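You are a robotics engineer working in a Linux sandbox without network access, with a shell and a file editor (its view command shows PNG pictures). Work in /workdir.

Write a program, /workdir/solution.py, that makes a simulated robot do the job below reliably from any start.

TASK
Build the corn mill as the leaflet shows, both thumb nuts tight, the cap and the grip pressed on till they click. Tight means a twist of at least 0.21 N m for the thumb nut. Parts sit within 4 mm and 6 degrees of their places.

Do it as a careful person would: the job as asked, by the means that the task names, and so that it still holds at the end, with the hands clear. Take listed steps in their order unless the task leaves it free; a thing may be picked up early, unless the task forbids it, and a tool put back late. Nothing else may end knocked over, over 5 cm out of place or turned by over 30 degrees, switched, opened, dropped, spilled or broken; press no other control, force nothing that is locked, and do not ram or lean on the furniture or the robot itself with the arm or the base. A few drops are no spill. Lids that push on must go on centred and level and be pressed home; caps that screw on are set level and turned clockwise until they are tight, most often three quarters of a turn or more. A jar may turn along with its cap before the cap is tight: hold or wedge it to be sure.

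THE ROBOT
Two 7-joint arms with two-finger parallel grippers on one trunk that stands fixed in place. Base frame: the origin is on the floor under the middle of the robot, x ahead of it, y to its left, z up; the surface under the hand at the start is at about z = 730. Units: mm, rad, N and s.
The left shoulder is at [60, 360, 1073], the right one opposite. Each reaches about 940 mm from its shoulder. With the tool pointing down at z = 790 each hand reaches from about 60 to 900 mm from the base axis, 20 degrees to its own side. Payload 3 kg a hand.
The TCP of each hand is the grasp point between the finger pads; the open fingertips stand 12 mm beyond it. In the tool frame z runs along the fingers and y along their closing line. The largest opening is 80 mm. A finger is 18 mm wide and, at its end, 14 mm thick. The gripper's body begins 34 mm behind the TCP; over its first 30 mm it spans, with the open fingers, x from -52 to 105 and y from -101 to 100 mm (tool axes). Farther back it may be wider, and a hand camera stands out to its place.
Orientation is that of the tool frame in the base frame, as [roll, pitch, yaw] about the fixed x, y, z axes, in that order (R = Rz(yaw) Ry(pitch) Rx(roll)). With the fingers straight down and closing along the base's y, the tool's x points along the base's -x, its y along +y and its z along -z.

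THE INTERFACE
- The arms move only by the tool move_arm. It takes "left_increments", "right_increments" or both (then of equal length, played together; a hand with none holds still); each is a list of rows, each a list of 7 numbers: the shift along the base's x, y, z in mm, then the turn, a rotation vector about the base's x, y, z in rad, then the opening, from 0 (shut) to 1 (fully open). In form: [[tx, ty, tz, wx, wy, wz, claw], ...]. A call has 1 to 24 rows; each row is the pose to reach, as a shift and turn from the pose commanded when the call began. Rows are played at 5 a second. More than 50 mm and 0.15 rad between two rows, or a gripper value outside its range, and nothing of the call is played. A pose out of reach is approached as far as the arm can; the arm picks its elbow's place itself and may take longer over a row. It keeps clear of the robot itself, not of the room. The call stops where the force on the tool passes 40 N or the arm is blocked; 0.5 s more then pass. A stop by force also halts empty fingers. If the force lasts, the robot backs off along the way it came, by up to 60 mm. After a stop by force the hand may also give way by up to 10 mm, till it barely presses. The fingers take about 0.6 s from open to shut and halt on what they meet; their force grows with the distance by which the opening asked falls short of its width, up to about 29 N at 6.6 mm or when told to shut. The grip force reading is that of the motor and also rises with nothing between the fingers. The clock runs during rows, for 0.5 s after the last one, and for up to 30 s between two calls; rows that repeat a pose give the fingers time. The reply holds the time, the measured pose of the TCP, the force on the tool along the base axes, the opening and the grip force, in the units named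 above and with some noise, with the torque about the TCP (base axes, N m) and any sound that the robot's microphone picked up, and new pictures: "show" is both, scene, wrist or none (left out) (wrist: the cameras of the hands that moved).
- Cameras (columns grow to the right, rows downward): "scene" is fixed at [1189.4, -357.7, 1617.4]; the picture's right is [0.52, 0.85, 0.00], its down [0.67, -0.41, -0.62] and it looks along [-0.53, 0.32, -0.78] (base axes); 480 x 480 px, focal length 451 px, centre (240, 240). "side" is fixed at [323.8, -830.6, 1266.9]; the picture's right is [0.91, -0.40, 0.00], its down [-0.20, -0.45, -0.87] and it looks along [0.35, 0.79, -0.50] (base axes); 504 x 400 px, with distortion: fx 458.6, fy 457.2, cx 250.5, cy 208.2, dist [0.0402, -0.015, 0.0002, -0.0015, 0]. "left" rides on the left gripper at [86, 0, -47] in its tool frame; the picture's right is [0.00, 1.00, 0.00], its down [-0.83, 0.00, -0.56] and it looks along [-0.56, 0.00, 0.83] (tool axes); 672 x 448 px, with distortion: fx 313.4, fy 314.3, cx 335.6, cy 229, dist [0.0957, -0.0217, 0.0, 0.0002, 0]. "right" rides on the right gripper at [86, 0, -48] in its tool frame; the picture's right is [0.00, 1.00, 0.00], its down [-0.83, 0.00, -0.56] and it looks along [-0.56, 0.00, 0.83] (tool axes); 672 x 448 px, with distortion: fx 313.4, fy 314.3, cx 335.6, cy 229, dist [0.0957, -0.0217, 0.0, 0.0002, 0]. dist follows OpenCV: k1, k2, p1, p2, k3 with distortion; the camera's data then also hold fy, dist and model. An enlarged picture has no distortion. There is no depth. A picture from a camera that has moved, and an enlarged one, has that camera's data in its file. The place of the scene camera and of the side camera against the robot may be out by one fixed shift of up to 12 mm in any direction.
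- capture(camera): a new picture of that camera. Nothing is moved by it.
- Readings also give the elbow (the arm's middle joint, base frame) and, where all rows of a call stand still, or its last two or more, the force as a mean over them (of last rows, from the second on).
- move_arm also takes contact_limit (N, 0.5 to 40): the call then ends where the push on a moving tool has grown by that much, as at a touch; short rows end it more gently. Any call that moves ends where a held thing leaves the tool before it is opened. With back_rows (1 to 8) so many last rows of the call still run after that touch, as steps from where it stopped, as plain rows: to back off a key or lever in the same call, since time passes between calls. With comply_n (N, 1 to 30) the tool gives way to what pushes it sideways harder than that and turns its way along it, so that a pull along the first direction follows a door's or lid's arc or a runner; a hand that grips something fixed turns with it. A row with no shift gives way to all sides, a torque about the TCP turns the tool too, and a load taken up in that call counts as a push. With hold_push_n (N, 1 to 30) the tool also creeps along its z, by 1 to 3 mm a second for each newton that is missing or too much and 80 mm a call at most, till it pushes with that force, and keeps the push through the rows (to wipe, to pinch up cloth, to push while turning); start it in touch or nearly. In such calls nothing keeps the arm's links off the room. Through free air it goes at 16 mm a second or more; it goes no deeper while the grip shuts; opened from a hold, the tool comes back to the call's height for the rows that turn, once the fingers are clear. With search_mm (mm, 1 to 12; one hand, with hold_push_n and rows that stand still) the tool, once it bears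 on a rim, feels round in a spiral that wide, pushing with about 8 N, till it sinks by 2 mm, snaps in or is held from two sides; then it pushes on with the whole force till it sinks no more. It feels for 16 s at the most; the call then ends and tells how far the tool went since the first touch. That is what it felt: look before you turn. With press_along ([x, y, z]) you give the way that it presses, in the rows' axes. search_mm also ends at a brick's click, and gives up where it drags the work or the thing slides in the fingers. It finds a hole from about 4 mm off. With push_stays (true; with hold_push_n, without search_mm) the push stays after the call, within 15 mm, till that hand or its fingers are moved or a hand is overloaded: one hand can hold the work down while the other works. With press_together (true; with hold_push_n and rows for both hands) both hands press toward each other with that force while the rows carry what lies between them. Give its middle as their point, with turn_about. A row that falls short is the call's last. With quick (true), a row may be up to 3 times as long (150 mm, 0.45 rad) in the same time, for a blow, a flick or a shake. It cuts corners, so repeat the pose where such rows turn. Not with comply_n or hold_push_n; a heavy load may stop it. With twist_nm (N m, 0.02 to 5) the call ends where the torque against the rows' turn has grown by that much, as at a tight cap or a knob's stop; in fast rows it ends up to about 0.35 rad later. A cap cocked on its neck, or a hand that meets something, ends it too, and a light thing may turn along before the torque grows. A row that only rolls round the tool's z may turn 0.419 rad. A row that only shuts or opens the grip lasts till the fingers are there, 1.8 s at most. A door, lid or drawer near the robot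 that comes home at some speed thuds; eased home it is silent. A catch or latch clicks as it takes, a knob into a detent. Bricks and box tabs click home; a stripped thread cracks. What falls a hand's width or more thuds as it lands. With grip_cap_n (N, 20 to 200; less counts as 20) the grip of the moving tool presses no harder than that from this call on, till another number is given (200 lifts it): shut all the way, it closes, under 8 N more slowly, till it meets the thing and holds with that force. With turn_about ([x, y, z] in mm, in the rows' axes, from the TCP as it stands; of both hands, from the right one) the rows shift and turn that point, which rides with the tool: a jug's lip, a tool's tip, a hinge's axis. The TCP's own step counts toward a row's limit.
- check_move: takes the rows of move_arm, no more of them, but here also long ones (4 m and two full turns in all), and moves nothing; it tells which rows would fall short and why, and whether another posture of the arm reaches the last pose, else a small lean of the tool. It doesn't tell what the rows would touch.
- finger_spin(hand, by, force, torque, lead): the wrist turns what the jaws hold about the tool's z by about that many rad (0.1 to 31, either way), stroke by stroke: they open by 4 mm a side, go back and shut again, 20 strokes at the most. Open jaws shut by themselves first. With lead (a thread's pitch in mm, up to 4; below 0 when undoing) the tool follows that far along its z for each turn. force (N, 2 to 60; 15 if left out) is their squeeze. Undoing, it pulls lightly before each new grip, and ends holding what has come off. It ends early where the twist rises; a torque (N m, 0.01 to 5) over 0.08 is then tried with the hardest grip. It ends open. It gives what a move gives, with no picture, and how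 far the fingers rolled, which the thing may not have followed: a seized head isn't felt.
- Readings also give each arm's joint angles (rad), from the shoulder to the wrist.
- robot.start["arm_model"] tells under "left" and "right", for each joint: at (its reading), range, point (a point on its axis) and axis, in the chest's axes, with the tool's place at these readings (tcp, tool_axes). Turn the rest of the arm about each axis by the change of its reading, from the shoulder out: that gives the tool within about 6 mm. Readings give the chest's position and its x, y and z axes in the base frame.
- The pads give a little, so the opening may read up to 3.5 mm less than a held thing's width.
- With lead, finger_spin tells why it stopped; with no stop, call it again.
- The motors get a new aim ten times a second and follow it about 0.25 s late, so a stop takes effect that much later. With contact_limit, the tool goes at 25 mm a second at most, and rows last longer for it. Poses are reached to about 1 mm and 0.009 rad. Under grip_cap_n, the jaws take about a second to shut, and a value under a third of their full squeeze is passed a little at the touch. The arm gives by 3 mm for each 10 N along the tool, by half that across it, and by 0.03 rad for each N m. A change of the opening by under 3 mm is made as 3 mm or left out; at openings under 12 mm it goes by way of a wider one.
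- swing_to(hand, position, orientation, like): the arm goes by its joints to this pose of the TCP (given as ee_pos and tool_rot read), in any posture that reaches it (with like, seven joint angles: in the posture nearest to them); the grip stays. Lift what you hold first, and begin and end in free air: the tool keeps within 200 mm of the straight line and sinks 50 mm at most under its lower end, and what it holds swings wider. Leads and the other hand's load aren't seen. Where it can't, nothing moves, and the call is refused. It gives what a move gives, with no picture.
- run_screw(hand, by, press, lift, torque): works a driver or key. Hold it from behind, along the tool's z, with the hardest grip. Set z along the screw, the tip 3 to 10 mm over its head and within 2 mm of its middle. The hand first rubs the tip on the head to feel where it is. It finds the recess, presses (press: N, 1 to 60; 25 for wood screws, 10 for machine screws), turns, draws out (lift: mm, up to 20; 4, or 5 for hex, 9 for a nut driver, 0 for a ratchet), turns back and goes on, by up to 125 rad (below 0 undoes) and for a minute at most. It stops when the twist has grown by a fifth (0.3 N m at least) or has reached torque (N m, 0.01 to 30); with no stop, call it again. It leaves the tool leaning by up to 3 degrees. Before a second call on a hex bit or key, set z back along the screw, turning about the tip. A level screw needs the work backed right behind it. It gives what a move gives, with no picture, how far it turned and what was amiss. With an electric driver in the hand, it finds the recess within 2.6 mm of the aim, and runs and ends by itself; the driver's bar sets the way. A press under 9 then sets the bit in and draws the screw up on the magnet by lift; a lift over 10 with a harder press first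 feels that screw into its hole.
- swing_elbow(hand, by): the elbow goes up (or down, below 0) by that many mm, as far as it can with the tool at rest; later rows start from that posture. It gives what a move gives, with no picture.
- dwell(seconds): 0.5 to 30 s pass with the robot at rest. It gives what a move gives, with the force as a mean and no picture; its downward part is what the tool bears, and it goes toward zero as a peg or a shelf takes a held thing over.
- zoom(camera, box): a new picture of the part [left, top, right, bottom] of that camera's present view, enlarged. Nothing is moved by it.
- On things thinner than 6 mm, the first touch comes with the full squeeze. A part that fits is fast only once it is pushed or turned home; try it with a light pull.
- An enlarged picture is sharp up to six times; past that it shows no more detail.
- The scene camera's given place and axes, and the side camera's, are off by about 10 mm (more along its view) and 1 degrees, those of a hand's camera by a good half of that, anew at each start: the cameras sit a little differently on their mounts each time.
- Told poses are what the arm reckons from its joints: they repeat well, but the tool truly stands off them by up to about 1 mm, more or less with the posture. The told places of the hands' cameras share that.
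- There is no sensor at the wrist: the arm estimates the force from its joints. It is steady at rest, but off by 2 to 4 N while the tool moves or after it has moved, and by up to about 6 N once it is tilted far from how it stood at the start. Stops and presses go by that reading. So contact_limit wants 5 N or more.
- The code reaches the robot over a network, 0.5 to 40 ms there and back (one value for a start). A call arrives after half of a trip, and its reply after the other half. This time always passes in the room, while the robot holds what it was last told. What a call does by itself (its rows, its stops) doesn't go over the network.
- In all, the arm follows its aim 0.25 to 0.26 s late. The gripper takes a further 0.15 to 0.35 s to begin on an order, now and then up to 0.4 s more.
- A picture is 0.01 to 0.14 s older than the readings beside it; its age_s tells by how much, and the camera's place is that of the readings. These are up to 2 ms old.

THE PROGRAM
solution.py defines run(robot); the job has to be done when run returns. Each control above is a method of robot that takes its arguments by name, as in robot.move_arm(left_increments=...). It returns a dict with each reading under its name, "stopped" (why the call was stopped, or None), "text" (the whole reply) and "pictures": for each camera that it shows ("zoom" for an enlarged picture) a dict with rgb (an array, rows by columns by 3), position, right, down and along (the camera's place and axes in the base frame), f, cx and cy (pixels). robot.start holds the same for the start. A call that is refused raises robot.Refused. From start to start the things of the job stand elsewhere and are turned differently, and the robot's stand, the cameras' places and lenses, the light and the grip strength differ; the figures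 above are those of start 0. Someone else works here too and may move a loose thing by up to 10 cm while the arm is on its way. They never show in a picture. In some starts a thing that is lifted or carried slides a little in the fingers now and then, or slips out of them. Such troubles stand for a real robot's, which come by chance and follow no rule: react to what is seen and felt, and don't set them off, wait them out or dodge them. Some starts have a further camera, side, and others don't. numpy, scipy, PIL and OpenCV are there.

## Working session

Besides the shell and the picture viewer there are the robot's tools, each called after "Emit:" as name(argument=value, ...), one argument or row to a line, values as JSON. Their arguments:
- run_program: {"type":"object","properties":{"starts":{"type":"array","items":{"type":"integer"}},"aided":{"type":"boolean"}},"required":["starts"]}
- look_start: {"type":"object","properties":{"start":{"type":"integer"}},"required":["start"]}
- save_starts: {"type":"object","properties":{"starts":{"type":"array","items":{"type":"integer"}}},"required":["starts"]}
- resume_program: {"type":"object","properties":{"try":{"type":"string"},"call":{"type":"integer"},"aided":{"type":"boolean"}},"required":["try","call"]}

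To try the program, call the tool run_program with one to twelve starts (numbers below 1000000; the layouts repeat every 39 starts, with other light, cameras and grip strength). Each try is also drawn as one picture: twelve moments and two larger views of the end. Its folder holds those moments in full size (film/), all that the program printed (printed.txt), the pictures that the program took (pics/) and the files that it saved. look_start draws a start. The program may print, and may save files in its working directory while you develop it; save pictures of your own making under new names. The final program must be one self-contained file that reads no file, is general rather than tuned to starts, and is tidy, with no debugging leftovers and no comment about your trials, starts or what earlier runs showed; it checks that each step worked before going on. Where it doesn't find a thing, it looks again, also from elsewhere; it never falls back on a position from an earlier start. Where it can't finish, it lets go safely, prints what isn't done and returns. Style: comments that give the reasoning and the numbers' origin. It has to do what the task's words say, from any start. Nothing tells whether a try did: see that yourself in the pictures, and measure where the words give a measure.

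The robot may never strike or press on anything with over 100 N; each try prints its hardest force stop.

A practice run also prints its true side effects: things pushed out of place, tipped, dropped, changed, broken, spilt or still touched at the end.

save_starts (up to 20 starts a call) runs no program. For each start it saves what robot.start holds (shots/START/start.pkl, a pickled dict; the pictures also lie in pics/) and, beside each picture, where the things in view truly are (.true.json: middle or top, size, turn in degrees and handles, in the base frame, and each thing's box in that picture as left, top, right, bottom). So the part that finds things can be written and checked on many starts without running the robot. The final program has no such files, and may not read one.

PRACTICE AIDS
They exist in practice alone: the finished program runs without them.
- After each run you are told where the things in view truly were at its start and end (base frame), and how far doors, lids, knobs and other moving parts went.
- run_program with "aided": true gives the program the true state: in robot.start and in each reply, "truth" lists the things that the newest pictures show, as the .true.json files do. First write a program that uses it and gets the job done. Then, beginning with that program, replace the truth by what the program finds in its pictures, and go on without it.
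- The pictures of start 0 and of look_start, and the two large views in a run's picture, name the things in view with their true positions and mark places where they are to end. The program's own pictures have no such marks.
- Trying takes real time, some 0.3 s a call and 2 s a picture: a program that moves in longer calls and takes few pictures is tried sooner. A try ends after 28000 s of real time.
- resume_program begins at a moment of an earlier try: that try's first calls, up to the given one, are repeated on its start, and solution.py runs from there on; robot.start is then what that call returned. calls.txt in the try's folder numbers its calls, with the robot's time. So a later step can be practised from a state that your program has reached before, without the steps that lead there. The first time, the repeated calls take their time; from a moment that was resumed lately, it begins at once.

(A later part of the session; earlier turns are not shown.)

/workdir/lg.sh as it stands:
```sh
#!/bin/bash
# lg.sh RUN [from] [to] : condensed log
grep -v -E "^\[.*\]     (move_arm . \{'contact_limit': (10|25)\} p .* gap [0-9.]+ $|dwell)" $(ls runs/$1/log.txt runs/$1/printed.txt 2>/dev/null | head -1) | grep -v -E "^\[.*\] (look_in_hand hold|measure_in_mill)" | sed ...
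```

```bash
cd /workdir; ./lg.sh 033_start77 | awk -F'[[ ]' '$2>=285 && $2<=500' | cut -c1-230
```

```text
[289 1372s] fit 67 look_in_hand bush at [587.8 34.8 962.1] tilt 0.1 d=[-0.57 -1.04 0.65] r=[0.2 0.1 -0.1] q 0.92 
[290 1373s] fit 68 look_at_mill base at [587.8 34.4 742.2] tilt 0.0 d=[-0.86 -0.86 0.78] r=[-0. 0. 0.1] q 0.98 
[291 1374s] fit 69 look_at_mill shaft at [586.9 35.2 793.7] tilt 0.2 d=[-0.91 0.25 -0.01] r=[-0.1 -0.1 -0. ] q 0.98 
[296 1392s] move_arm l {'contact_limit': 7.0} p [588.3 34.2 905.5] F [-0.4, 0.8, 0.4] gap 29.6 stopped in row 3 (left hand): TOUCH
[296 1392s] lower foot h 140.9 off [1.39 -1.68]
[299 1397s] fit 70 measure_in_mill bush at [587.2 34.8 883.2] tilt 0.2 d=[-0.77 0.82 0.03] r=[-0.1 -0.1 0. ] q 0.98 
[304 1412s] fit 71 refit crank at [785.9 -306.6 742.4] tilt 15.3 d=[0.53 0.17 1.12] r=[1.5 1.3 0.4] q 0.51 
[304 1412s] fit 72 lie crank at [791.9 -306.9 741.8] tilt 0.0 d=[0.3 0.44 -0.16] r=[-0. 0. -0.8] q 0.25 
[304 1413s] fit 73 lie crank at [789.4 -306.5 745.2] tilt 15.2 d=[0.66 -0.74 1.05] r=[0.4 -1. 1.4] q 0.47 
[304 1413s] fit 74 lie crank at [797.7 -302.8 757. ] tilt 90.9 d=[-15.01 0.57 0.98] r=[1.9 0. 8. ] q 0.38 
[304 1413s] inspect crank right t15
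[304 1413s] plan crank crank right cost 1.41 pick [790. -306. 758.] yaw 118 lean 15 place [589. 34. 919.] yaw -15 lean 12
[304 1413s] ==== pick crank right cost 1.41 pick [790. -306. 758.] yaw 118 lean 15 place [589. 34. 919.] yaw -15 lean 12
[306 1417s] fit 75 refit crank at [787.2 -305.9 742.1] tilt 12.3 d=[1.31 0.68 -0.29] r=[2.3 -3. 1. ] q 0.50 
[306 1417s] fit 76 lie crank at [790.5 -305.9 741.1] tilt 0.0 d=[-0.53 0.24 -0.87] r=[-0. 0. 1.3] q 0.41 
[306 1417s] fit 77 lie crank at [786.3 -303.8 741.2] tilt 14.8 d=[-0.31 0.71 -3.02] r=[0.8 -1.6 0.6] q 0.56 
[306 1417s] fit 78 lie crank at [801.8 -298.7 753.2] tilt 85.3 d=[-1.32 0.34 -1.37] r=[-0.5 5. 0.8] q 0.28 
[306 1418s] fit 79 refit crank at [789.9 -304.9 736.9] tilt 0.0 d=[-0.4 0.71 2.19] r=[0. 0. 1.] q 0.37 
[306 1418s] plan crank crank right cost 1.20 pick [791. -306. 760.] yaw 117 lean 9 place [589. 34. 919.] yaw -15 lean 12
[306 1418s] ==== pick crank right cost 1.20 pick [791. -306. 760.] yaw 117 lean 9 place [589. 34. 919.] yaw -15 lean 12
[308 1420s] fit 80 refit crank at [787.2 -305.5 742.8] tilt 12.8 d=[-0.07 -0.89 -0.69] r=[-2.3 -1.4 3.2] q 0.64 
[308 1420s] fit 81 lie crank at [790.9 -306.2 742.2] tilt 0.0 d=[-0.82 -0.03 0.25] r=[0. 0. 2.3] q 0.40 
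[308 1420s] fit 82 lie crank at [787.7 -305.4 742.8] tilt 11.7 d=[0.44 -0.8 -1.37] r=[-1.6 -4. 2. ] q 0.55 
[308 1421s] fit 83 lie crank at [779.5 -313.2 758.9] tilt 95.5 d=[-21.28 -15.56 6.62] r=[84.5 -151.9 -9.4] q 0.32 
[308 1421s] fit 84 refit crank at [790.2 -305. 739.2] tilt 0.0 d=[-0.8 1.47 1.34] r=[0. 0. -1.1] q 0.41 
[314 1452s] fit 85 look_in_hand crank at [575.6 -10. 950.1] tilt 1.3 d=[0.17 -0.69 0.28] r=[-0.2 1.3 0.8] q 0.89 
[315 1453s] fit 86 look_at_mill base at [588.8 33.3 741.7] tilt 0.0 d=[1.01 -1.08 -0.5 ] r=[-0. -0. -0.1] q 0.78 
[316 1455s] fit 87 look_at_mill shaft at [588. 34.3 793.3] tilt 0.2 d=[0.07 0.15 0.13] r=[0.2 0.3 0. ] q 0.84 
[319 1468s] move_arm r {'contact_limit': 7.0} p [588.9 34.5 918.2] F [-1.4, -0.5, -0.8] gap 28.9 stopped in row 1 (right hand): TOUCH
[319 1468s] lower foot h 160.2 off [0.22 -0.25]
[322 1476s] fit 88 measure_in_mill crank at [587.7 33.8 902. ] tilt 1.2 d=[-0.98 -0.33 0.31] r=[-1. -0.5 -0.2] q 0.79 
[322 1476s] plan cap cap right cost 0.71 pick [713. -182. 758.] yaw 7 lean 0 place [589. 33. 942.] yaw 24 lean 0
[322 1476s] ==== pick cap right cost 0.71 pick [713. -182. 758.] yaw 7 lean 0 place [589. 33. 942.] yaw 24 lean 0
[324 1481s] fit 89 refit cap at [713.3 -181.5 741.5] tilt 0.2 d=[0.36 0.03 -0.52] r=[0. 0.2 0. ] q 0.89 
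[330 1499s] fit 90 look_in_hand cap at [588.4 32.6 962.4] tilt 0.4 d=[-0.17 -1.1 0.8 ] r=[-0.1 -0. 0. ] q 0.94 
[331 1500s] fit 91 look_at_mill base at [588.3 33.2 741.6] tilt 0.0 d=[-0.49 -0.1 -0.09] r=[0. -0. -0.] q 0.87 
[332 1501s] fit 92 look_at_mill shaft at [587.5 34.2 793.3] tilt 0.2 d=[-0.03 0.02 0.02] r=[-0.1 -0. 0. ] q 0.82 
[335 1510s] move_arm r {'contact_limit': 7.0} p [589.1 35.6 940.6] F [-0.1, -0.6, 1.0] gap 23.0 stopped in row 1 (right hand): TOUCH
[335 1510s] lower foot h 183.8 off [1.03 0.12]
[338 1516s] fit 93 measure_in_mill cap at [588.5 34.7 925.4] tilt 0.3 d=[-0.32 0.12 0.8 ] r=[0. 0.3 -0. ] q 0.90 
[342 1524s] move_arm r {'contact_limit': 7.0} p [588.9 35.2 955.8] F [-1.6, -0.3, 0.9] gap 0.0 stopped in row 2 (right hand): TOUCH
[343 1535s] move_arm r {'hold_push_n': 26} p [590.1 35.4 954.6] F [-5.9, -5.4, 26.0] gap 0.0 heard: snap
[346 1541s] fit 94 measure_in_mill cap at [588.8 34.3 924.3] tilt 0.7 d=[0.26 -0.44 -0.27] r=[-0. 0.7 -0. ] q 0.91 
[346 1541s] plan grip grip right cost 0.30 pick [708. -356. 774.] yaw -1 lean 0 place [526. 49. 950.] yaw 29 lean 0
[346 1541s] ==== pick grip right cost 0.30 pick [708. -356. 774.] yaw -1 lean 0 place [526. 49. 950.] yaw 29 lean 0
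[348 1547s] fit 95 refit grip at [708.2 -355.6 741. ] tilt 0.6 d=[0.05 0.18 -0.97] r=[-0.1 0.6 -0. ] q 0.85 
[353 1571s] fit 96 look_in_hand grip at [526.4 48.7 968.4] tilt 0.4 d=[-0.35 -1.22 -0.09] r=[-0.3 0.2 0. ] q 0.96 
[354 1573s] fit 97 look_at_mill base at [587.9 33.6 741.7] tilt 0.0 d=[-0.4 0.42 0.12] r=[0. 0. -0.1] q 0.75 
[355 1574s] fit 98 look_at_mill crank at [588.4 33.9 902.4] tilt 2.3 d=[1.65 -0.15 0.34] r=[-0.7 -1. 0.5] q 0.83 
[358 1585s] move_arm r {'contact_limit': 7.0} p [525.6 52.5 946.5] F [0.7, -0.2, 0.2] gap 23.0 
[358 1585s] lower foot h 172.7 off [0.08 0.5 ]
[359 1586s] fit 99 look_in_hand grip at [525.7 51.5 914.7] tilt 0.3 d=[0.21 0.17 0.25] r=[-0.1 -0. 0. ] q 0.91 
[362 1593s] fit 100 measure_in_mill grip at [524.7 51. 913.4] tilt 2.6 d=[-0.92 -0.49 -1.29] r=[-0.9 -2.5 -0. ] q 0.82 
[366 1602s] move_arm r {'contact_limit': 7.0} p [523.3 51.7 966.9] F [-0.5, -0.4, 2.3] gap 0.0 stopped in row 2 (right hand): TOUCH
[367 1612s] move_arm r {'hold_push_n': 26} p [522.4 54.7 963.5] F [-8.1, 0.7, 26.0] gap 0.0 heard: snap
[370 1619s] fit 101 measure_in_mill grip at [524.3 52.2 911. ] tilt 3.8 d=[-0.46 1.16 -3.73] r=[-0.8 -3.7 -0. ] q 0.85 
[372 1622s] fit 102 measure_in_mill cap at [585.2 33.7 925.1] tilt 0.7 d=[-3.16 -0.96 0.36] r=[-0.5 -0.5 0. ] q 0.73 
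[372 1622s] look_over cap [0.62 -2.65 183.36]
[375 1626s] move_arm r {'contact_limit': 7.0} p [585.2 34.4 941.7] F [-0.8, -1.2, 1.7] gap 44.5 
[380 1642s] fit 103 measure_in_mill grip at [524.1 54.2 911.1] tilt 0.3 d=[-0.24 1.97 -0.55] r=[0.2 -0.2 0. ] q 0.33 
[380 1642s] TROUBLE in measure_in_mill the grip is not seen in its place
[380 1642s] TROUBLE in look_over the grip is not seen in its place
[380 1642s] Trouble: the grip is not seen in its place
[383 1648s] ==== take_stock grip
[410 1709s] fit 104 follow_mill base at [587.8 34.1 741.6] tilt 0.0 d=[-0.14 0.49 -0.09] r=[0. 0. 0.6] q 0.70 
[410 1709s] follow_mill q 0.70 [587.78 34.14 741.61]
[413 1724s] fit 105 refit grip at [523.3 54.4 911.6] tilt 5.6 d=[-1.03 2.17 0.65] r=[-1.6 -1.3 -0.1] q 0.33 
[413 1724s] fit 106 lie grip at [524.6 57.3 909.9] tilt 0.0 d=[-0.34 0.83 -0.24] r=[-0. -0. 0.] q 0.65 
[413 1724s] fit 107 lie grip at [520.3 58.6 917.9] tilt 10.6 d=[1.06 0.87 4.46] r=[-5.2 -26.1 -0. ] q 0.68 
[413 1725s] fit 108 lie grip at [497.8 63.2 923.9] tilt 50.2 d=[-2.47 1.18 3.93] r=[-0.8 -4.1 -0.1] q 0.52 
[413 1725s] fit 109 lie grip at [522.2 57.9 950.8] tilt 180.0 d=[1.3 -0.57 -1.35] r=[0. -0. -0.] q 0.66 
[413 1725s] inspect grip left t0
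[413 1725s] plan grip grip left cost 0.30 pick [525. 57. 942.] yaw -53 lean 0 place [526. 50. 950.] yaw -34 lean 0
[413 1725s] ==== pick grip left cost 0.30 pick [525. 57. 942.] yaw -53 lean 0 place [526. 50. 950.] yaw -34 lean 0
[415 1730s] fit 110 refit grip at [524.4 57.4 912. ] tilt 4.4 d=[-0.15 0.03 2.09] r=[-1. -4.3 -0. ] q 0.87 
[415 1730s] fit 111 refit grip at [522.2 58.3 912.1] tilt 0.0 d=[-0.65 0.53 0.13] r=[0. -0. 0.] q 0.53 
[418 1749s] move_arm l {'contact_limit': 25} p [522.4 57.7 978.7] F [-0.3, 1.1, -2.5] gap 23.0 heard: pop
[420 1756s] fit 112 look_in_hand grip at [545.4 35.5 955.7] tilt 2.6 d=[-0.72 -0.35 -1.19] r=[1.2 2.5 0.1] q 0.98 
[421 1758s] fit 113 look_at_mill base at [587.1 34.5 741.9] tilt 0.0 d=[-0.64 0.41 0.32] r=[0. 0. -0.4] q 0.69 
[422 1759s] fit 114 look_at_mill crank at [587.2 35.8 902.5] tilt 1.9 d=[-0.46 0.93 -0.04] r=[0.4 0.1 0.3] q 0.10 
[425 1771s] move_arm l {'contact_limit': 7.0} p [524. 52.5 975.5] F [-1.0, 1.0, -2.2] gap 23.0 stopped in row 1 (left hand): TOUCH
[425 1771s] lower foot h 200.4 off [0.25 -0.34]
[426 1773s] fit 115 look_in_hand grip at [528.1 49.4 942.7] tilt 7.1 d=[3.3 -1.87 0.41] r=[-3.3 -6. 0.2] q 0.98 
[428 1778s] fit 116 look_in_hand grip at [520.1 -0.1 957.9] tilt 0.4 d=[-0.1 0.26 0.23] r=[0.1 -0. 0.1] q 0.97 
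[429 1780s] fit 117 look_at_mill base at [587. 34.8 742. ] tilt 0.0 d=[-0.11 0.23 0.03] r=[0. 0. -0.] q 0.77 
[430 1782s] fit 118 look_at_mill crank at [586.2 34.8 902.5] tilt 2.9 d=[-1.3 -0.28 -0.06] r=[-1.1 0.9 0.3] q 0.08 
[433 1793s] move_arm l {'contact_limit': 7.0} p [524.5 52.4 979.2] F [-1.3, 0.3, -2.9] gap 23.0 stopped in row 1 (left hand): TOUCH
[433 1793s] lower foot h 204.3 off [0.6 -0.3]
[434 1795s] fit 119 look_in_hand grip at [525.8 50.9 946.1] tilt 1.6 d=[0.77 -0.71 -0.23] r=[-0.8 -1.3 -0. ] q 0.95 
[435 1855s] move_arm l {'hold_push_n': 10, 'search_mm': 3, 'press_along': [0, 0, -1]} p [513.9 57.2 920.5] F [-3.6, 2.0, 6.2] gap 23.0 the left tool went since the first touch: [-10.9, 5.1, 
[436 1857s] fit 120 look_in_hand grip at [524.9 52.8 891.8] tilt 23.7 d=[4.5 -2.37 3.81] r=[-6.4 -11.9 -0.2] q 0.74 
[437 1869s] move_arm l {} p [513.9 57.5 920.5] F [-0.1, 0.7, 1.5] gap 44.9 heard: thud
[439 1873s] fit 121 measure_in_mill grip at [524.8 54.2 915.9] tilt 0.7 d=[-0.18 1.4 3.94] r=[0.5 0.5 0. ] q 0.08 
[439 1873s] TROUBLE in measure_in_mill the grip is not seen in its place
[439 1873s] Trouble: the grip is not seen in its place
[442 1879s] ==== take_stock grip
[469 1940s] fit 122 follow_mill base at [587.4 34.3 741.8] tilt 0.0 d=[0.41 -0.48 -0.17] r=[0. -0. 0.5] q 0.66 
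[469 1940s] follow_mill q 0.66 [587.44 34.29 741.79]
[469 1944s] find grip q0.69 [460. 106. 754.] t88
[472 1966s] fit 123 refit grip at [469.8 87.1 753.5] tilt 90.1 d=[0.18 -0.43 0.56] r=[-1.8 -0.9 -0.2] q 0.94 
[472 1966s] inspect grip left t90
[472 1967s] plan grip grip right cost 3.46 pick [453. 117. 757.] yaw 113 lean 39 place [524. 47. 952.] yaw 68 lean 54
[472 1967s] ==== pick grip right cost 3.46 pick [453. 117. 757.] yaw 113 lean 39 place [524. 47. 952.] yaw 68 lean 54
[476 1983s] fit 124 refit grip at [470.2 87.2 753.5] tilt 89.6 d=[0.45 0.1 -0.02] r=[0.3 0.2 -0.1] q 0.96 
[481 2014s] fit 125 look_in_hand grip at [515.2 22.8 966.8] tilt 48.8 d=[0.26 0.1 -1.6 ] r=[4.7 -1.8 -0.2] q 0.89 
[482 2016s] fit 126 look_at_mill base at [588.7 32.9 741.8] tilt 0.0 d=[1.23 -1.35 -0.02] r=[0. -0. -0.7] q 0.73 
[483 2017s] fit 127 look_at_mill crank at [588.7 32.1 902.2] tilt 1.8 d=[-0.46 -1.17 -0.25] r=[0.6 0.2 -0.8] q 0.21 
[485 2027s] fit 128 look_in_hand grip at [526.3 50.7 960.1] tilt 0.9 d=[0.34 0.26 0.56] r=[-0.5 -0.2 0.3] q 0.78 
[487 2035s] move_arm r {'contact_limit': 7.0} p [525.2 48.4 949.9] F [-0.7, -3.4, -3.0] gap 23.0 
[487 2035s] lower foot h 173.3 off [0.04 0.1 ]
[488 2036s] fit 129 look_in_hand grip at [525.3 48.1 915.4] tilt 3.4 d=[-0.92 -2.34 0.28] r=[-3.2 1.4 -0. ] q 0.75 
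[489 2041s] move_arm r {} p [525.2 48.3 950. ] F [-1.1, -2.2, -1.6] gap 44.9 heard: thud
[491 2044s] fit 130 measure_in_mill grip at [524.8 48.1 938.3] tilt 0.1 d=[-0.54 0.03 23.53] r=[-0. 0. 0.] q 0.03 
[491 2044s] TROUBLE in measure_in_mill the grip is not seen in its place
[491 2044s] Trouble: the grip is not seen in its place
[495 2054s] ==== take_stock grip
```

```bash
cd /workdir && for s in 60 72 45; do echo "--- $s"; ./lg.sh 033_start$s 1 2000 | tail -32 | grep -E "snap|look_over|measure|Trouble|pop" | cut -c1-170; done; echo "--- 68"; ./lg.sh 033_start68 1 2000 | awk -F'[[ ]' '($2>=300 && $2<=316)||$2>=425' | cut -c1-200
```

```text
--- 60
[355 1684s] fit 96 measure_in_mill cap at [600.4 -24.7 925.3] tilt 0.3 d=[0.04 0.39 0.27] r=[0. 0.3 -0. ] q 0.90 
[360 1703s] move_arm l {'hold_push_n': 26} p [602.5 -26.2 954.8] F [-0.7, 0.4, 26.2] gap 0.0 heard: snap
[363 1709s] fit 97 measure_in_mill cap at [601.1 -25.4 924.2] tilt 0.6 d=[0.65 -0.63 -0.76] r=[0.2 0.6 -0. ] q 0.91 
[380 1756s] fit 103 measure_in_mill grip at [535.7 -22.6 913.5] tilt 2.7 d=[0.49 -0.22 -1.47] r=[-0.2 -2.7 -0. ] q 0.88 
[385 1778s] move_arm r {'hold_push_n': 26} p [532.8 -19.9 964.3] F [-8.7, -0.5, 26.6] gap 0.0 heard: snap
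[388 1785s] fit 104 measure_in_mill grip at [535.9 -21.3 911.3] tilt 3.1 d=[0.23 1.39 -3.62] r=[-0. -3.1 -0. ] q 0.90 
[390 1788s] fit 105 measure_in_mill cap at [599.9 -25.5 924.2] tilt 0.7 d=[-1.71 -0.35 -0.73] r=[0.1 -0.7 0. ] q 0.91 
[390 1788s] look_over cap [0.42 -0.7 182.27]
[398 1811s] fit 106 measure_in_mill grip at [536.8 -21.1 912. ] tilt 2.8 d=[0.84 0.2 -0.01] r=[-0.4 -2.8 -0. ] q 0.90 
[398 1811s] look_over grip [-3.91 -63.79 169.99]
[406 1834s] fit 107 measure_in_mill grip at [536.4 -24.6 912. ] tilt 2.8 d=[-0.24 0.35 0.06] r=[0.3 -2.8 -0. ] q 0.88 
[406 1834s] look_over grip [-0.35 -64.15 170.05]
--- 72
[297 1498s] fit 75 measure_in_mill cap at [579. -13.9 925.5] tilt 0.5 d=[-0.35 -0.5 0.55] r=[-0.3 -0.3 0. ] q 0.89 
[301 1508s] move_arm r {'contact_limit': 7.0} p [579.2 -13.8 955.9] F [-0.8, 0.2, 3.3] gap 0.0 heard: snap | stopped in row 2 (right hand): TOUCH
[305 1525s] fit 76 measure_in_mill cap at [579.5 -13.3 925.7] tilt 0.5 d=[0.53 0.67 0.7 ] r=[-0.5 0. 0. ] q 0.89 
[322 1571s] fit 86 measure_in_mill grip at [515.5 -26.2 914. ] tilt 3.0 d=[-0.04 -0.1 -0.91] r=[0.5 -2.9 -0. ] q 0.85 
[327 1593s] move_arm r {'hold_push_n': 26} p [512.9 -24.5 964.4] F [-6.5, -0.4, 23.9] gap 0.0 heard: snap
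[330 1601s] fit 87 measure_in_mill grip at [516.1 -24.9 910. ] tilt 1.3 d=[0.57 1.33 -4.87] r=[-0.9 -1. 0. ] q 0.73 
[332 1604s] fit 88 measure_in_mill cap at [578.8 -14.5 925.5] tilt 0.8 d=[-0.19 -0.99 0.62] r=[-0.3 -0.7 -0. ] q 0.89 
[332 1604s] look_over cap [-0.7 -0.49 183.62]
[340 1630s] fit 89 measure_in_mill grip at [515.8 -24.9 912. ] tilt 3.3 d=[-0.3 0.04 0.08] r=[0.1 -3.3 -0. ] q 0.87 
[340 1630s] look_over grip [-3.11 -64.37 170.08]
[348 1651s] fit 90 measure_in_mill grip at [513.4 -27.6 915.5] tilt 2.1 d=[-2.9 0.35 3.61] r=[1.7 1.3 0. ] q 0.47 
[348 1651s] look_over grip [-0.93 -67.22 173.61]
--- 45
[375 1763s] fit 94 measure_in_mill crank at [647.4 -24.8 901.8] tilt 2.8 d=[-1.56 -0.25 0.27] r=[0.1 -2.8 -0.2] q 0.92 
[391 1819s] fit 99 measure_in_mill cap at [648.2 -24.6 925.1] tilt 0.2 d=[-0.26 0.39 0.66] r=[0.2 -0.1 0. ] q 0.91 
[396 1844s] move_arm r {'hold_push_n': 26} p [650.5 -23.4 954.7] F [-4.7, -1.2, 26.9] gap 0.0 heard: snap
[399 1851s] fit 100 measure_in_mill cap at [648.4 -24.2 924.2] tilt 0.2 d=[0.19 0.37 -0.17] r=[-0.2 0. -0. ] q 0.92 
[414 1901s] fit 105 measure_in_mill grip at [583.8 -26. 913.3] tilt 3.2 d=[0.32 -0.76 -4.21] r=[-0.3 -3.2 -0. ] q 0.85 
[419 1922s] move_arm r {'hold_push_n': 26} p [580.6 -23.5 964.1] F [-9.5, 2.7, 26.7] gap 0.0 heard: snap
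[422 1929s] fit 106 measure_in_mill grip at [583.6 -25.6 910.9] tilt 3.4 d=[-0.15 0.43 -3.67] r=[0.1 -3.4 0. ] q 0.88 
[424 1932s] fit 107 measure_in_mill cap at [647.7 -24.8 924.4] tilt 1.0 d=[-0.54 -0.64 -0.13] r=[0.2 -1. 0. ] q 0.92 
[424 1932s] look_over cap [0.11 -1.06 182.87]
[432 1957s] fit 108 measure_in_mill grip at [585.4 -25.7 910.9] tilt 3.0 d=[1.71 -0.13 -0.67] r=[-0.4 -2.9 -0. ] q 0.88 
[432 1957s] look_over grip [0.67 -63.36 169.33]
--- 68
[300 1394s] move_arm r {'twist_nm': 0.3} p [700. -32.7 908.8] F [-2.4, -4.1, 0.7] gap 28.4 
[302 1406s] move_arm r {'twist_nm': 0.3} p [700.2 -32.9 909.6] F [0.1, -0.8, 1.0] gap 27.7 stopped in row 3 (right hand): the torque grew by the amount asked; the commanded pose is now the m
[304 1412s] fit 63 measure_in_mill nut at [700.7 -32.5 892. ] tilt 0.3 d=[0.55 0.65 -6.39] r=[0.1 -0.2 -0. ] q 0.92 
[305 1453s] finger_spin r {'hand': 'right', 'by': 2, 'force': 60, 'torque': 0.32, 'lead': 1.25} p [700.3 -32.9 909.8] F [0.0, 0.0, 1.0] gap 42.7 fingers rolled: 0.017 | strokes: 2 | stopped:
[305 1454s] plan bush bush left cost 1.17 pick [531. 448. 752.] yaw 18 lean 0 place [700. 75. 905.] yaw -84 lean 0
[305 1454s] ==== pick bush left cost 1.17 pick [531. 448. 752.] yaw 18 lean 0 place [700. 75. 905.] yaw -84 lean 0
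[308 1463s] swing_to r {'hand': 'right'} p [579.7 -325. 1080. ] F [0.8, -0.7, 1.3] gap 42.7 
[310 1466s] fit 64 refit bush at [530.3 448.2 729.5] tilt 0.1 d=[-0.48 -0.09 -0.68] r=[-0. 0. 0.] q 0.99 
[311 1471s] move_arm l {'contact_limit': 10} p [530.1 447.4 754.8] F [-0.3, 1.1, -1.3] gap 52.7 stopped in row 3 (left hand): TOUCH
[311 1471s] Trouble: the hand met something on its way to the bush
[314 1478s] ==== take_stock bush
[426 1854s] fit 92 look_in_hand grip at [634.7 76.7 960.6] tilt 0.5 d=[0.41 -0.73 -0.03] r=[-0.1 -0.1 -0. ] q 0.99 
[428 1868s] move_arm l {'contact_limit': 7.0} p [631.1 80.9 951.2] F [3.5, -1.9, -3.5] gap 23.0 stopped in row 1 (left hand): TOUCH
[428 1868s] lower foot h 177.3 off [-0.08 -0.34]
[431 1878s] fit 93 measure_in_mill grip at [635.3 77.7 912.8] tilt 3.2 d=[0.89 0.74 -5.84] r=[1. -3. 0.] q 0.92 
[435 1892s] move_arm l {'contact_limit': 7.0} p [633.3 76.6 966.8] F [0.7, 1.7, 0.4] gap 0.0 stopped in row 2 (left hand): TOUCH
[436 1904s] move_arm l {'hold_push_n': 26} p [633.1 74.4 964.2] F [-8.4, 2.3, 26.0] gap 0.0 heard: snap
[439 1911s] fit 94 measure_in_mill grip at [633.9 76.7 909.5] tilt 0.6 d=[-1.41 -0.94 -3.16] r=[0.1 -0.6 0. ] q 0.52 
[441 1914s] fit 95 measure_in_mill cap at [697.9 75.9 925.1] tilt 0.4 d=[-2.46 -0.01 -0.58] r=[0.3 0.3 -0. ] q 0.39 
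[441 1914s] TROUBLE in measure_in_mill the cap is not seen in its place
[441 1914s] TROUBLE in look_over the cap is not seen in its place
[441 1914s] Trouble: the cap is not seen in its place
[444 1921s] swing_to l {'hand': 'left'} p [580.5 475.4 1079.6] F [0.5, 3.0, 0.0] gap 44.6 
[445 1922s] ==== take_stock grip
[472 1988s] fit 96 follow_mill base at [699.5 75. 742.8] tilt 0.0 d=[-1.35 0.14 0.1 ] r=[-0. -0. 0.] q 0.60 
[472 1988s] follow_mill q 0.60 [699.5 75. 742.76]
[475 2008s] fit 97 refit grip at [633.5 77. 910.5] tilt 5.0 d=[-0.36 0.21 1.03] r=[-1.3 -4.2 -0. ] q 0.91 
[475 2008s] fit 98 refit grip at [635. 76.8 907.5] tilt 0.0 d=[3.28 -0.57 -2.95] r=[-0. -0. 0.] q 0.75 
[475 2008s] inspect grip left t5
[479 2019s] move_arm l {'contact_limit': 7.0} p [628.9 77.6 965.4] F [0.0, 2.5, 0.0] gap 0.0 stopped in row 2 (left hand): TOUCH
[480 2031s] move_arm l {'hold_push_n': 26} p [628.3 75.5 964.3] F [-8.3, 2.7, 26.1] gap 0.0 
[483 2039s] fit 99 measure_in_mill grip at [632.4 77.4 911.6] tilt 0.3 d=[-1.12 0.47 -1.18] r=[0.1 -0.2 -0. ] q 0.70 
[485 2044s] fit 100 measure_in_mill cap at [697.1 75.5 924.6] tilt 0.6 d=[-1.94 -0.57 -1.13] r=[0.1 -0.6 0. ] q 0.78 
[485 2044s] look_over cap [-0.49 -2.43 181.87]
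[488 2050s] move_arm l {'contact_limit': 7.0} p [696.6 75.3 940.3] F [0.1, 1.7, 0.5] gap 45.2 
[493 2068s] fit 101 measure_in_mill grip at [636.3 76.7 911.4] tilt 3.4 d=[3.89 -0.73 -1.34] r=[-1. -3.2 0. ] q 0.90 
[493 2068s] look_over grip [-1.51 -63.22 168.67]
[496 2074s] move_arm l {'contact_limit': 7.0} p [634.9 77.1 942.7] F [0.9, 1.4, 0.9] gap 45.4 
[501 2093s] fit 102 measure_in_mill grip at [633.6 76.6 915.4] tilt 0.7 d=[-2.7 1.43 2.69] r=[0.3 0.6 -0. ] q 0.67 
[501 2093s] look_over grip [-1.42 -65.94 172.69]
[506 2103s] end 14:44:16
```

```bash
cd /workdir && echo "--- 73"; ./lg.sh 033_start73 1 2000 | awk -F'[[ ]' '$2>=400' | cut -c1-200; echo "--- 45"; ./lg.sh 033_start45 1 2000 | awk -F'[[ ]' '($2>=190 && $2<=270)' | cut -c1-260
```

```text
--- 73
[401 1772s] move_arm r {'contact_limit': 7.0} p [701.1 24. 955.7] F [0.5, 0.2, 0.8] gap 0.0 stopped in row 2 (right hand): TOUCH
[402 1783s] move_arm r {'hold_push_n': 26} p [702.2 24.7 954.4] F [-3.4, -3.1, 26.2] gap 0.0 heard: snap
[405 1791s] fit 109 measure_in_mill cap at [701.7 24. 924.2] tilt 0.6 d=[0.22 -0.23 -0.47] r=[-0.2 0.5 0. ] q 0.93 
[405 1791s] plan grip grip right cost 0.28 pick [552. -109. 775.] yaw 26 lean 0 place [636. 24. 950.] yaw 35 lean 0
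[405 1791s] ==== pick grip right cost 0.28 pick [552. -109. 775.] yaw 26 lean 0 place [636. 24. 950.] yaw 35 lean 0
[407 1796s] fit 110 refit grip at [551.9 -109.1 741.6] tilt 0.2 d=[-0.24 0.32 -1.51] r=[-0.1 0.2 0. ] q 0.91 
[412 1817s] fit 111 look_in_hand grip at [636.5 23.4 961. ] tilt 10.8 d=[0.02 -0.45 -7.72] r=[6.4 -8.8 0.2] q 0.57 
[413 1818s] fit 112 look_at_mill base at [699.9 23.7 741.7] tilt 0.0 d=[-0.33 -0.3 0.06] r=[-0. 0. 0.1] q 0.76 
[414 1820s] fit 113 look_at_mill crank at [701.4 24. 902.7] tilt 2.0 d=[0.35 -0.35 0.12] r=[-0.4 0.4 0. ] q 0.73 
[417 1828s] move_arm r {'contact_limit': 7.0} p [642.3 29. 986.6] F [0.3, 2.1, -0.6] gap 22.0 stopped in row 1 (right hand): TOUCH
[417 1828s] lower foot h 205.9 off [0.13 -0.09]
[418 1830s] fit 114 look_in_hand grip at [630.3 19.4 942.7] tilt 13.5 d=[-5.93 -4.68 -4.93] r=[-7.9 10.8 0.3] q 0.87 
[420 1834s] fit 115 look_in_hand grip at [656. 37.3 968.4] tilt 7.7 d=[0.17 -0.2 -0.97] r=[-4. 6.4 0.5] q 0.98 
[421 1836s] fit 116 look_at_mill base at [700.3 23.5 741.8] tilt 0.0 d=[0.37 -0.18 0.01] r=[-0. 0. 0.1] q 0.78 
[422 1837s] fit 117 look_at_mill crank at [700.2 23.8 902.4] tilt 2.3 d=[-1.56 -0.11 -0.23] r=[-1.5 0.8 1.5] q 0.58 
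[426 1848s] move_arm r {'contact_limit': 7.0} p [633.9 23.3 984.2] F [-0.2, 0.9, -0.8] gap 22.0 stopped in row 1 (right hand): TOUCH
[426 1848s] lower foot h 195.0 off [0.32 0.14]
[427 1850s] fit 118 look_in_hand grip at [633.3 21.6 936.8] tilt 3.7 d=[-2.39 -1.76 0.03] r=[-2.1 3. 0. ] q 0.97 
[428 1899s] move_arm r {'hold_push_n': 10, 'search_mm': 3, 'press_along': [0, 0, -1]} p [630.1 25.8 958.9] F [-1.3, -0.4, 3.0] gap 22.0 the right tool went since the first touch: [-3.6, 1.9,
[429 1901s] fit 119 look_in_hand grip at [633.4 26.1 911.4] tilt 2.9 d=[2.88 2.13 -0.13] r=[3.1 -4.7 0. ] q 0.98 
[432 1907s] fit 120 measure_in_mill grip at [633.7 25.6 911.8] tilt 4.0 d=[0.26 -0.42 -0.01] r=[0.3 -4. -0. ] q 0.89 
[432 1907s] Trouble: the grip is not on its place
[435 1913s] ==== take_stock grip
[462 1977s] fit 121 follow_mill base at [701.3 24.2 742.1] tilt 0.0 d=[1.02 0.71 0.29] r=[-0. -0. 0.] q 0.69 
[462 1977s] follow_mill q 0.69 [701.28 24.21 742.05]
[462 1977s] plan grip grip left cost 0.35 pick [631. 25. 944.] yaw -26 lean 4 place [637. 24. 950.] yaw -24 lean 0
[462 1977s] ==== pick grip left cost 0.35 pick [631. 25. 944.] yaw -26 lean 4 place [637. 24. 950.] yaw -24 lean 0
[465 1997s] fit 122 refit grip at [633.8 27.2 912.3] tilt 4.6 d=[0.13 1.59 0.56] r=[0.3 -0.6 0. ] q 0.91 
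[465 1997s] fit 123 refit grip at [631.4 27.3 912.2] tilt 0.0 d=[-0.74 0.28 -0.08] r=[0. -0. 0.] q 0.51 
[470 2022s] fit 124 look_in_hand grip at [661.6 13.5 968. ] tilt 0.5 d=[1.25 -0.56 -0.51] r=[0.2 -0.2 -0. ] q 0.98 
[471 2023s] fit 125 look_at_mill base at [700.2 24.8 741.7] tilt 0.0 d=[-1.04 0.61 -0.35] r=[0. 0. 0.] q 0.70 
[472 2025s] fit 126 look_at_mill crank at [700.2 24.9 902.4] tilt 1.4 d=[0.03 -0.18 -0. ] r=[1.1 0.1 -2. ] q 0.51 
[475 2036s] move_arm l {'contact_limit': 7.0} p [633.9 26.5 969.7] F [1.1, 1.1, 2.5] gap 23.2 stopped in row 1 (left hand): TOUCH
[475 2036s] lower foot h 195.5 off [-0.5 -0.09]
[476 2037s] fit 127 look_in_hand grip at [634.4 25.6 937.9] tilt 0.6 d=[-0.61 -0.17 0.73] r=[-0.3 -0.5 -0.1] q 0.98 
[478 2043s] fit 128 look_in_hand grip at [659.5 14.6 968.1] tilt 0.8 d=[0.52 0.07 -0.66] r=[0.3 0.7 0.1] q 0.98 
[479 2044s] fit 129 look_at_mill base at [700.4 24.8 741.7] tilt 0.0 d=[0.11 -0.04 -0.01] r=[-0. 0. 0.] q 0.71 
[480 2046s] fit 130 look_at_mill crank at [700.1 24.2 902.2] tilt 1.5 d=[-0.23 -0.64 -0.15] r=[2. -0.1 -1.2] q 0.65 
[485 2062s] move_arm l {'contact_limit': 7.0} p [634. 26.1 969.5] F [2.9, -0.3, 2.2] gap 23.2 stopped in row 1 (left hand): TOUCH
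[485 2062s] lower foot h 195.4 off [-0.39 0.14]
[486 2064s] fit 131 look_in_hand grip at [634.2 25.4 937.4] tilt 0.2 d=[-0.82 0.03 0.32] r=[-0.2 -0.2 -0.1] q 0.98 
[487 2111s] move_arm l {'hold_push_n': 10, 'search_mm': 3, 'press_along': [0, 0, -1]} p [632.6 26. 957.4] F [4.1, 0.5, 2.7] gap 23.0 the left tool went since the first touch: [-1.5, 0.1, -11
[488 2112s] fit 132 look_in_hand grip at [632.3 26.1 926. ] tilt 0.9 d=[-1.62 0.98 0.68] r=[1.1 2.6 0. ] q 1.00 
[490 2119s] fit 133 look_in_hand grip at [658.9 13.7 955.7] tilt 0.5 d=[0.36 -0.46 -0.56] r=[0.1 0.3 0. ] q 0.99 
[491 2120s] fit 134 look_at_mill base at [700.5 24.7 741.7] tilt 0.0 d=[0.1 -0.08 -0. ] r=[-0. 0. -0.1] q 0.70 
[492 2122s] fit 135 look_at_mill crank at [699.8 24.2 901.9] tilt 1.2 d=[-0.39 0.06 -0.3 ] r=[-0.4 0.1 -0.2] q 0.63 
[495 2135s] move_arm l {'contact_limit': 7.0} p [634.1 25.6 969.6] F [4.3, 0.1, 3.2] gap 23.0 stopped in row 1 (left hand): TOUCH
[495 2135s] lower foot h 195.9 off [-0.45 -0.91]
[496 2136s] fit 136 look_in_hand grip at [634.4 25.2 937.9] tilt 0.5 d=[-0.26 0.42 0.26] r=[-0.2 -0.4 0. ] q 0.99 
[497 2176s] move_arm l {'hold_push_n': 10, 'search_mm': 3, 'press_along': [0, 0, -1]} p [632.5 24.5 956.5] F [6.1, 0.0, -0.2] gap 23.2 the left tool went since the first touch: [-1.7, -1.2, 
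[498 2178s] fit 137 look_in_hand grip at [632.2 24.4 925. ] tilt 0.4 d=[-0.96 0.41 0.21] r=[0.7 1.4 -0. ] q 1.00 
[498 2178s] Trouble: the grip does not go on
[500 2189s] ==== take_stock grip
[513 2242s] fit 138 follow_mill base at [699.5 23.7 742. ] tilt 0.0 d=[-0.94 -1.05 0.33] r=[-0. -0. -0.1] q 0.65 
[513 2242s] follow_mill q 0.65 [699.52 23.66 742.02]
[516 2272s] fit 139 look_in_hand grip at [634.4 27.9 937. ] tilt 4.9 d=[0.45 0.04 0.36] r=[-0. -0.2 -0. ] q 1.00 
[518 2288s] move_arm l {'contact_limit': 7.0} p [631.6 27.5 943. ] F [2.1, 1.0, 3.3] gap 23.2 stopped in row 1 (left hand): TOUCH
[522 2299s] fit 140 refit grip at [634.4 27.1 911.8] tilt 4.5 d=[0.01 -0.42 -0.11] r=[-0.1 0.1 0. ] q 0.91 
[522 2299s] fit 141 refit grip at [635.7 26.2 908.9] tilt 0.0 d=[2.99 -0.8 -2.87] r=[0. -0. 0.] q 0.65 
[522 2299s] inspect grip left t4
[526 2310s] move_arm l {'contact_limit': 7.0} p [630.6 26.7 966.6] F [1.5, -0.1, 1.3] gap 0.0 stopped in row 2 (left hand): TOUCH
[527 2324s] move_arm l {'hold_push_n': 26} p [630.6 24.9 964.2] F [-4.5, 2.4, 26.9] gap 0.0 heard: snap
[530 2333s] fit 142 measure_in_mill grip at [633.2 26.5 912. ] tilt 0.8 d=[-1.14 -0.64 0.03] r=[0.7 -0.4 -0. ] q 0.71 
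[532 2338s] fit 143 measure_in_mill cap at [697.6 24.9 926.4] tilt 0.5 d=[-3.38 1.22 1.4 ] r=[0.5 0.1 -0. ] q 0.50 
[532 2338s] look_over cap [-1.23 -1.87 184.4 ]
[535 2344s] move_arm l {'contact_limit': 7.0} p [697.4 24.8 942.2] F [2.0, 1.2, 1.2] gap 44.4 
[540 2366s] fit 144 measure_in_mill grip at [636.5 25.2 911.8] tilt 3.1 d=[3.33 -1.27 -0.22] r=[1. -2.9 0. ] q 0.90 
[540 2366s] look_over grip [-1.46 -62.98 169.78]
[543 2372s] move_arm l {'contact_limit': 7.0} p [634.9 24.9 943.5] F [3.6, 1.3, 1.2] gap 44.8 
[548 2390s] fit 145 measure_in_mill grip at [636.2 22.9 911.5] tilt 2.9 d=[-0.36 -0.8 -0.51] r=[0.3 -2.9 0. ] q 0.92 
[548 2390s] look_over grip [0.8 -63.35 169.49]
[553 2399s] end 14:49:11
--- 45
[192 673s] move_arm l {'contact_limit': 7.0} p [651.1 82.9 920.2] F [-0.3, 0.4, 1.7] gap 28.1 stopped in row 1 (left hand): TOUCH
[192 673s] lower foot h 162.7 off [0.15 -0.35]
[193 674s] fit 47 look_in_hand nut at [644.5 88.2 903.3] tilt 16.2 d=[-5.23 4.66 -1.04] r=[11. 12.1 1.2] q 0.65 
[195 678s] fit 48 look_in_hand nut at [639.4 94.1 938.4] tilt 29.0 d=[-3.9 4.38 3.36] r=[-0.1 0.1 -0.4] q 0.56 
[196 680s] fit 49 look_at_mill base at [650.2 -23.8 741.8] tilt 0.0 d=[-0.02 0.3 0.13] r=[0. 0. 0.] q 0.86 
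[197 681s] fit 50 look_at_mill post at [649.6 84.4 742.1] tilt 0.0 d=[-0.17 0.21 0.34] r=[0. -0. -0.] q 0.89 
[199 687s] fit 51 look_in_hand nut at [649.4 84.3 922.1] tilt 0.6 d=[-0.55 -0.54 0.05] r=[0.2 -0.2 0.6] q 0.51 
[201 693s] move_arm l {'contact_limit': 7.0} p [657.8 77.6 915. ] F [1.6, 2.1, 4.4] gap 27.9 
[201 693s] lower foot h 154.8 off [0.38 -0.29]
[202 695s] fit 52 look_in_hand nut at [651.9 82.3 897.8] tilt 6.8 d=[2.04 -1.63 1.24] r=[6.7 1.4 -1.6] q 0.51 
[205 704s] fit 53 measure_in_mill nut at [655.9 78.5 891.1] tilt 0.1 d=[3.99 -3.85 -6.74] r=[-0. -0.1 -0. ] q 0.30 
[205 704s] TROUBLE in measure_in_mill the nut1 is not seen in its place
[205 704s] Trouble: the nut1 is not seen in its place
[208 710s] ==== take_stock nut1
[235 771s] fit 54 follow_mill base at [649.6 -22.7 742.1] tilt 0.0 d=[-0.55 1.12 0.29] r=[0. 0. -0.3] q 0.65 
[235 771s] follow_mill q 0.65 [649.63 -22.72 742.09]
[235 777s] find crank q0.49 [527. -52. 762.] t0
[235 787s] find nut1 q0.74 [660. 75. 901.] t21
[239 822s] fit 55 refit nut at [658.7 76.6 895.8] tilt 22.6 d=[0.37 -0.56 1.81] r=[0.2 2.3 0.6] q 0.80 
[239 822s] fit 56 lie nut at [662.8 72.8 895.4] tilt 0.0 d=[2.65 -2.24 4.27] r=[0. 0. -0.1] q 0.51 
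[239 822s] fit 57 lie nut at [658.2 77.1 895.2] tilt 22.7 d=[-0.55 0.36 1.87] r=[3.8 5.6 -1.9] q 0.82 
[239 823s] fit 58 lie nut at [652.4 79.3 898.2] tilt 50.4 d=[0.36 2.19 -1.76] r=[4.2 -6.4 -8.5] q 0.63 
[239 823s] fit 59 lie nut at [661.6 73.3 909.6] tilt 180.0 d=[1.44 -1.72 2.5 ] r=[0. 0. -0.] q 0.28 
[239 823s] inspect nut1 left t23
[239 823s] plan nut1 nut1 left cost 0.76 pick [663. 72. 911.] yaw -74 lean 23 place [650. 85. 915.] yaw -68 lean 0
[239 823s] ==== pick nut1 left cost 0.76 pick [663. 72. 911.] yaw -74 lean 23 place [650. 85. 915.] yaw -68 lean 0
[242 832s] fit 60 refit nut at [657.9 78.3 896.7] tilt 23.8 d=[-0.79 1.73 0.97] r=[2.6 -1. -1.1] q 0.87 
[247 852s] fit 61 look_in_hand nut at [650. 82.8 930.2] tilt 1.2 d=[0.13 -2.15 -0.59] r=[-1.2 0.6 -0.1] q 0.97 
[248 854s] fit 62 look_at_mill base at [649.4 -23.1 742.3] tilt 0.0 d=[-0.19 -0.42 0.24] r=[0. -0. 0.3] q 0.74 
[249 855s] fit 63 look_at_mill post at [649.1 85.1 742.7] tilt 0.0 d=[0.13 0.25 0.33] r=[0. -0. -0.] q 0.95 
[252 865s] move_arm l {'contact_limit': 7.0} p [649. 86.3 916.2] F [-0.1, -0.9, 3.0] gap 27.7 stopped in row 1 (left hand): TOUCH
[252 865s] lower foot h 157.2 off [0.32 -0.5 ]
[255 873s] fit 64 measure_in_mill nut at [649.4 84.9 899.8] tilt 0.6 d=[0. 0.41 1.48] r=[0.6 0.2 0. ] q 0.91 
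[258 878s] move_arm l {'contact_limit': 7.0} p [649.6 84.7 915.2] F [0.0, 0.9, 2.0] gap 49.8 
[259 890s] move_arm l {'twist_nm': 0.3} p [650.7 83.6 915.7] F [2.1, -2.9, 3.4] gap 27.6 
[261 920s] move_arm l {'twist_nm': 0.3} p [649. 84.1 913.8] F [-4.6, 0.6, 0.5] gap 28.3 
[263 949s] move_arm l {'twist_nm': 0.3} p [649.6 84. 913.1] F [-2.1, -2.0, 1.5] gap 27.7 
[265 976s] move_arm l {'twist_nm': 0.3} p [649.5 84.1 912.5] F [-1.5, -3.3, 2.0] gap 28.3 
[267 1003s] move_arm l {'twist_nm': 0.3} p [649.1 84.1 911.2] F [-1.3, -3.3, 1.4] gap 28.1 
[269 1034s] move_arm l {'twist_nm': 0.3} p [649.2 84.2 910.5] F [-2.4, -3.5, 1.9] gap 28.1 
```

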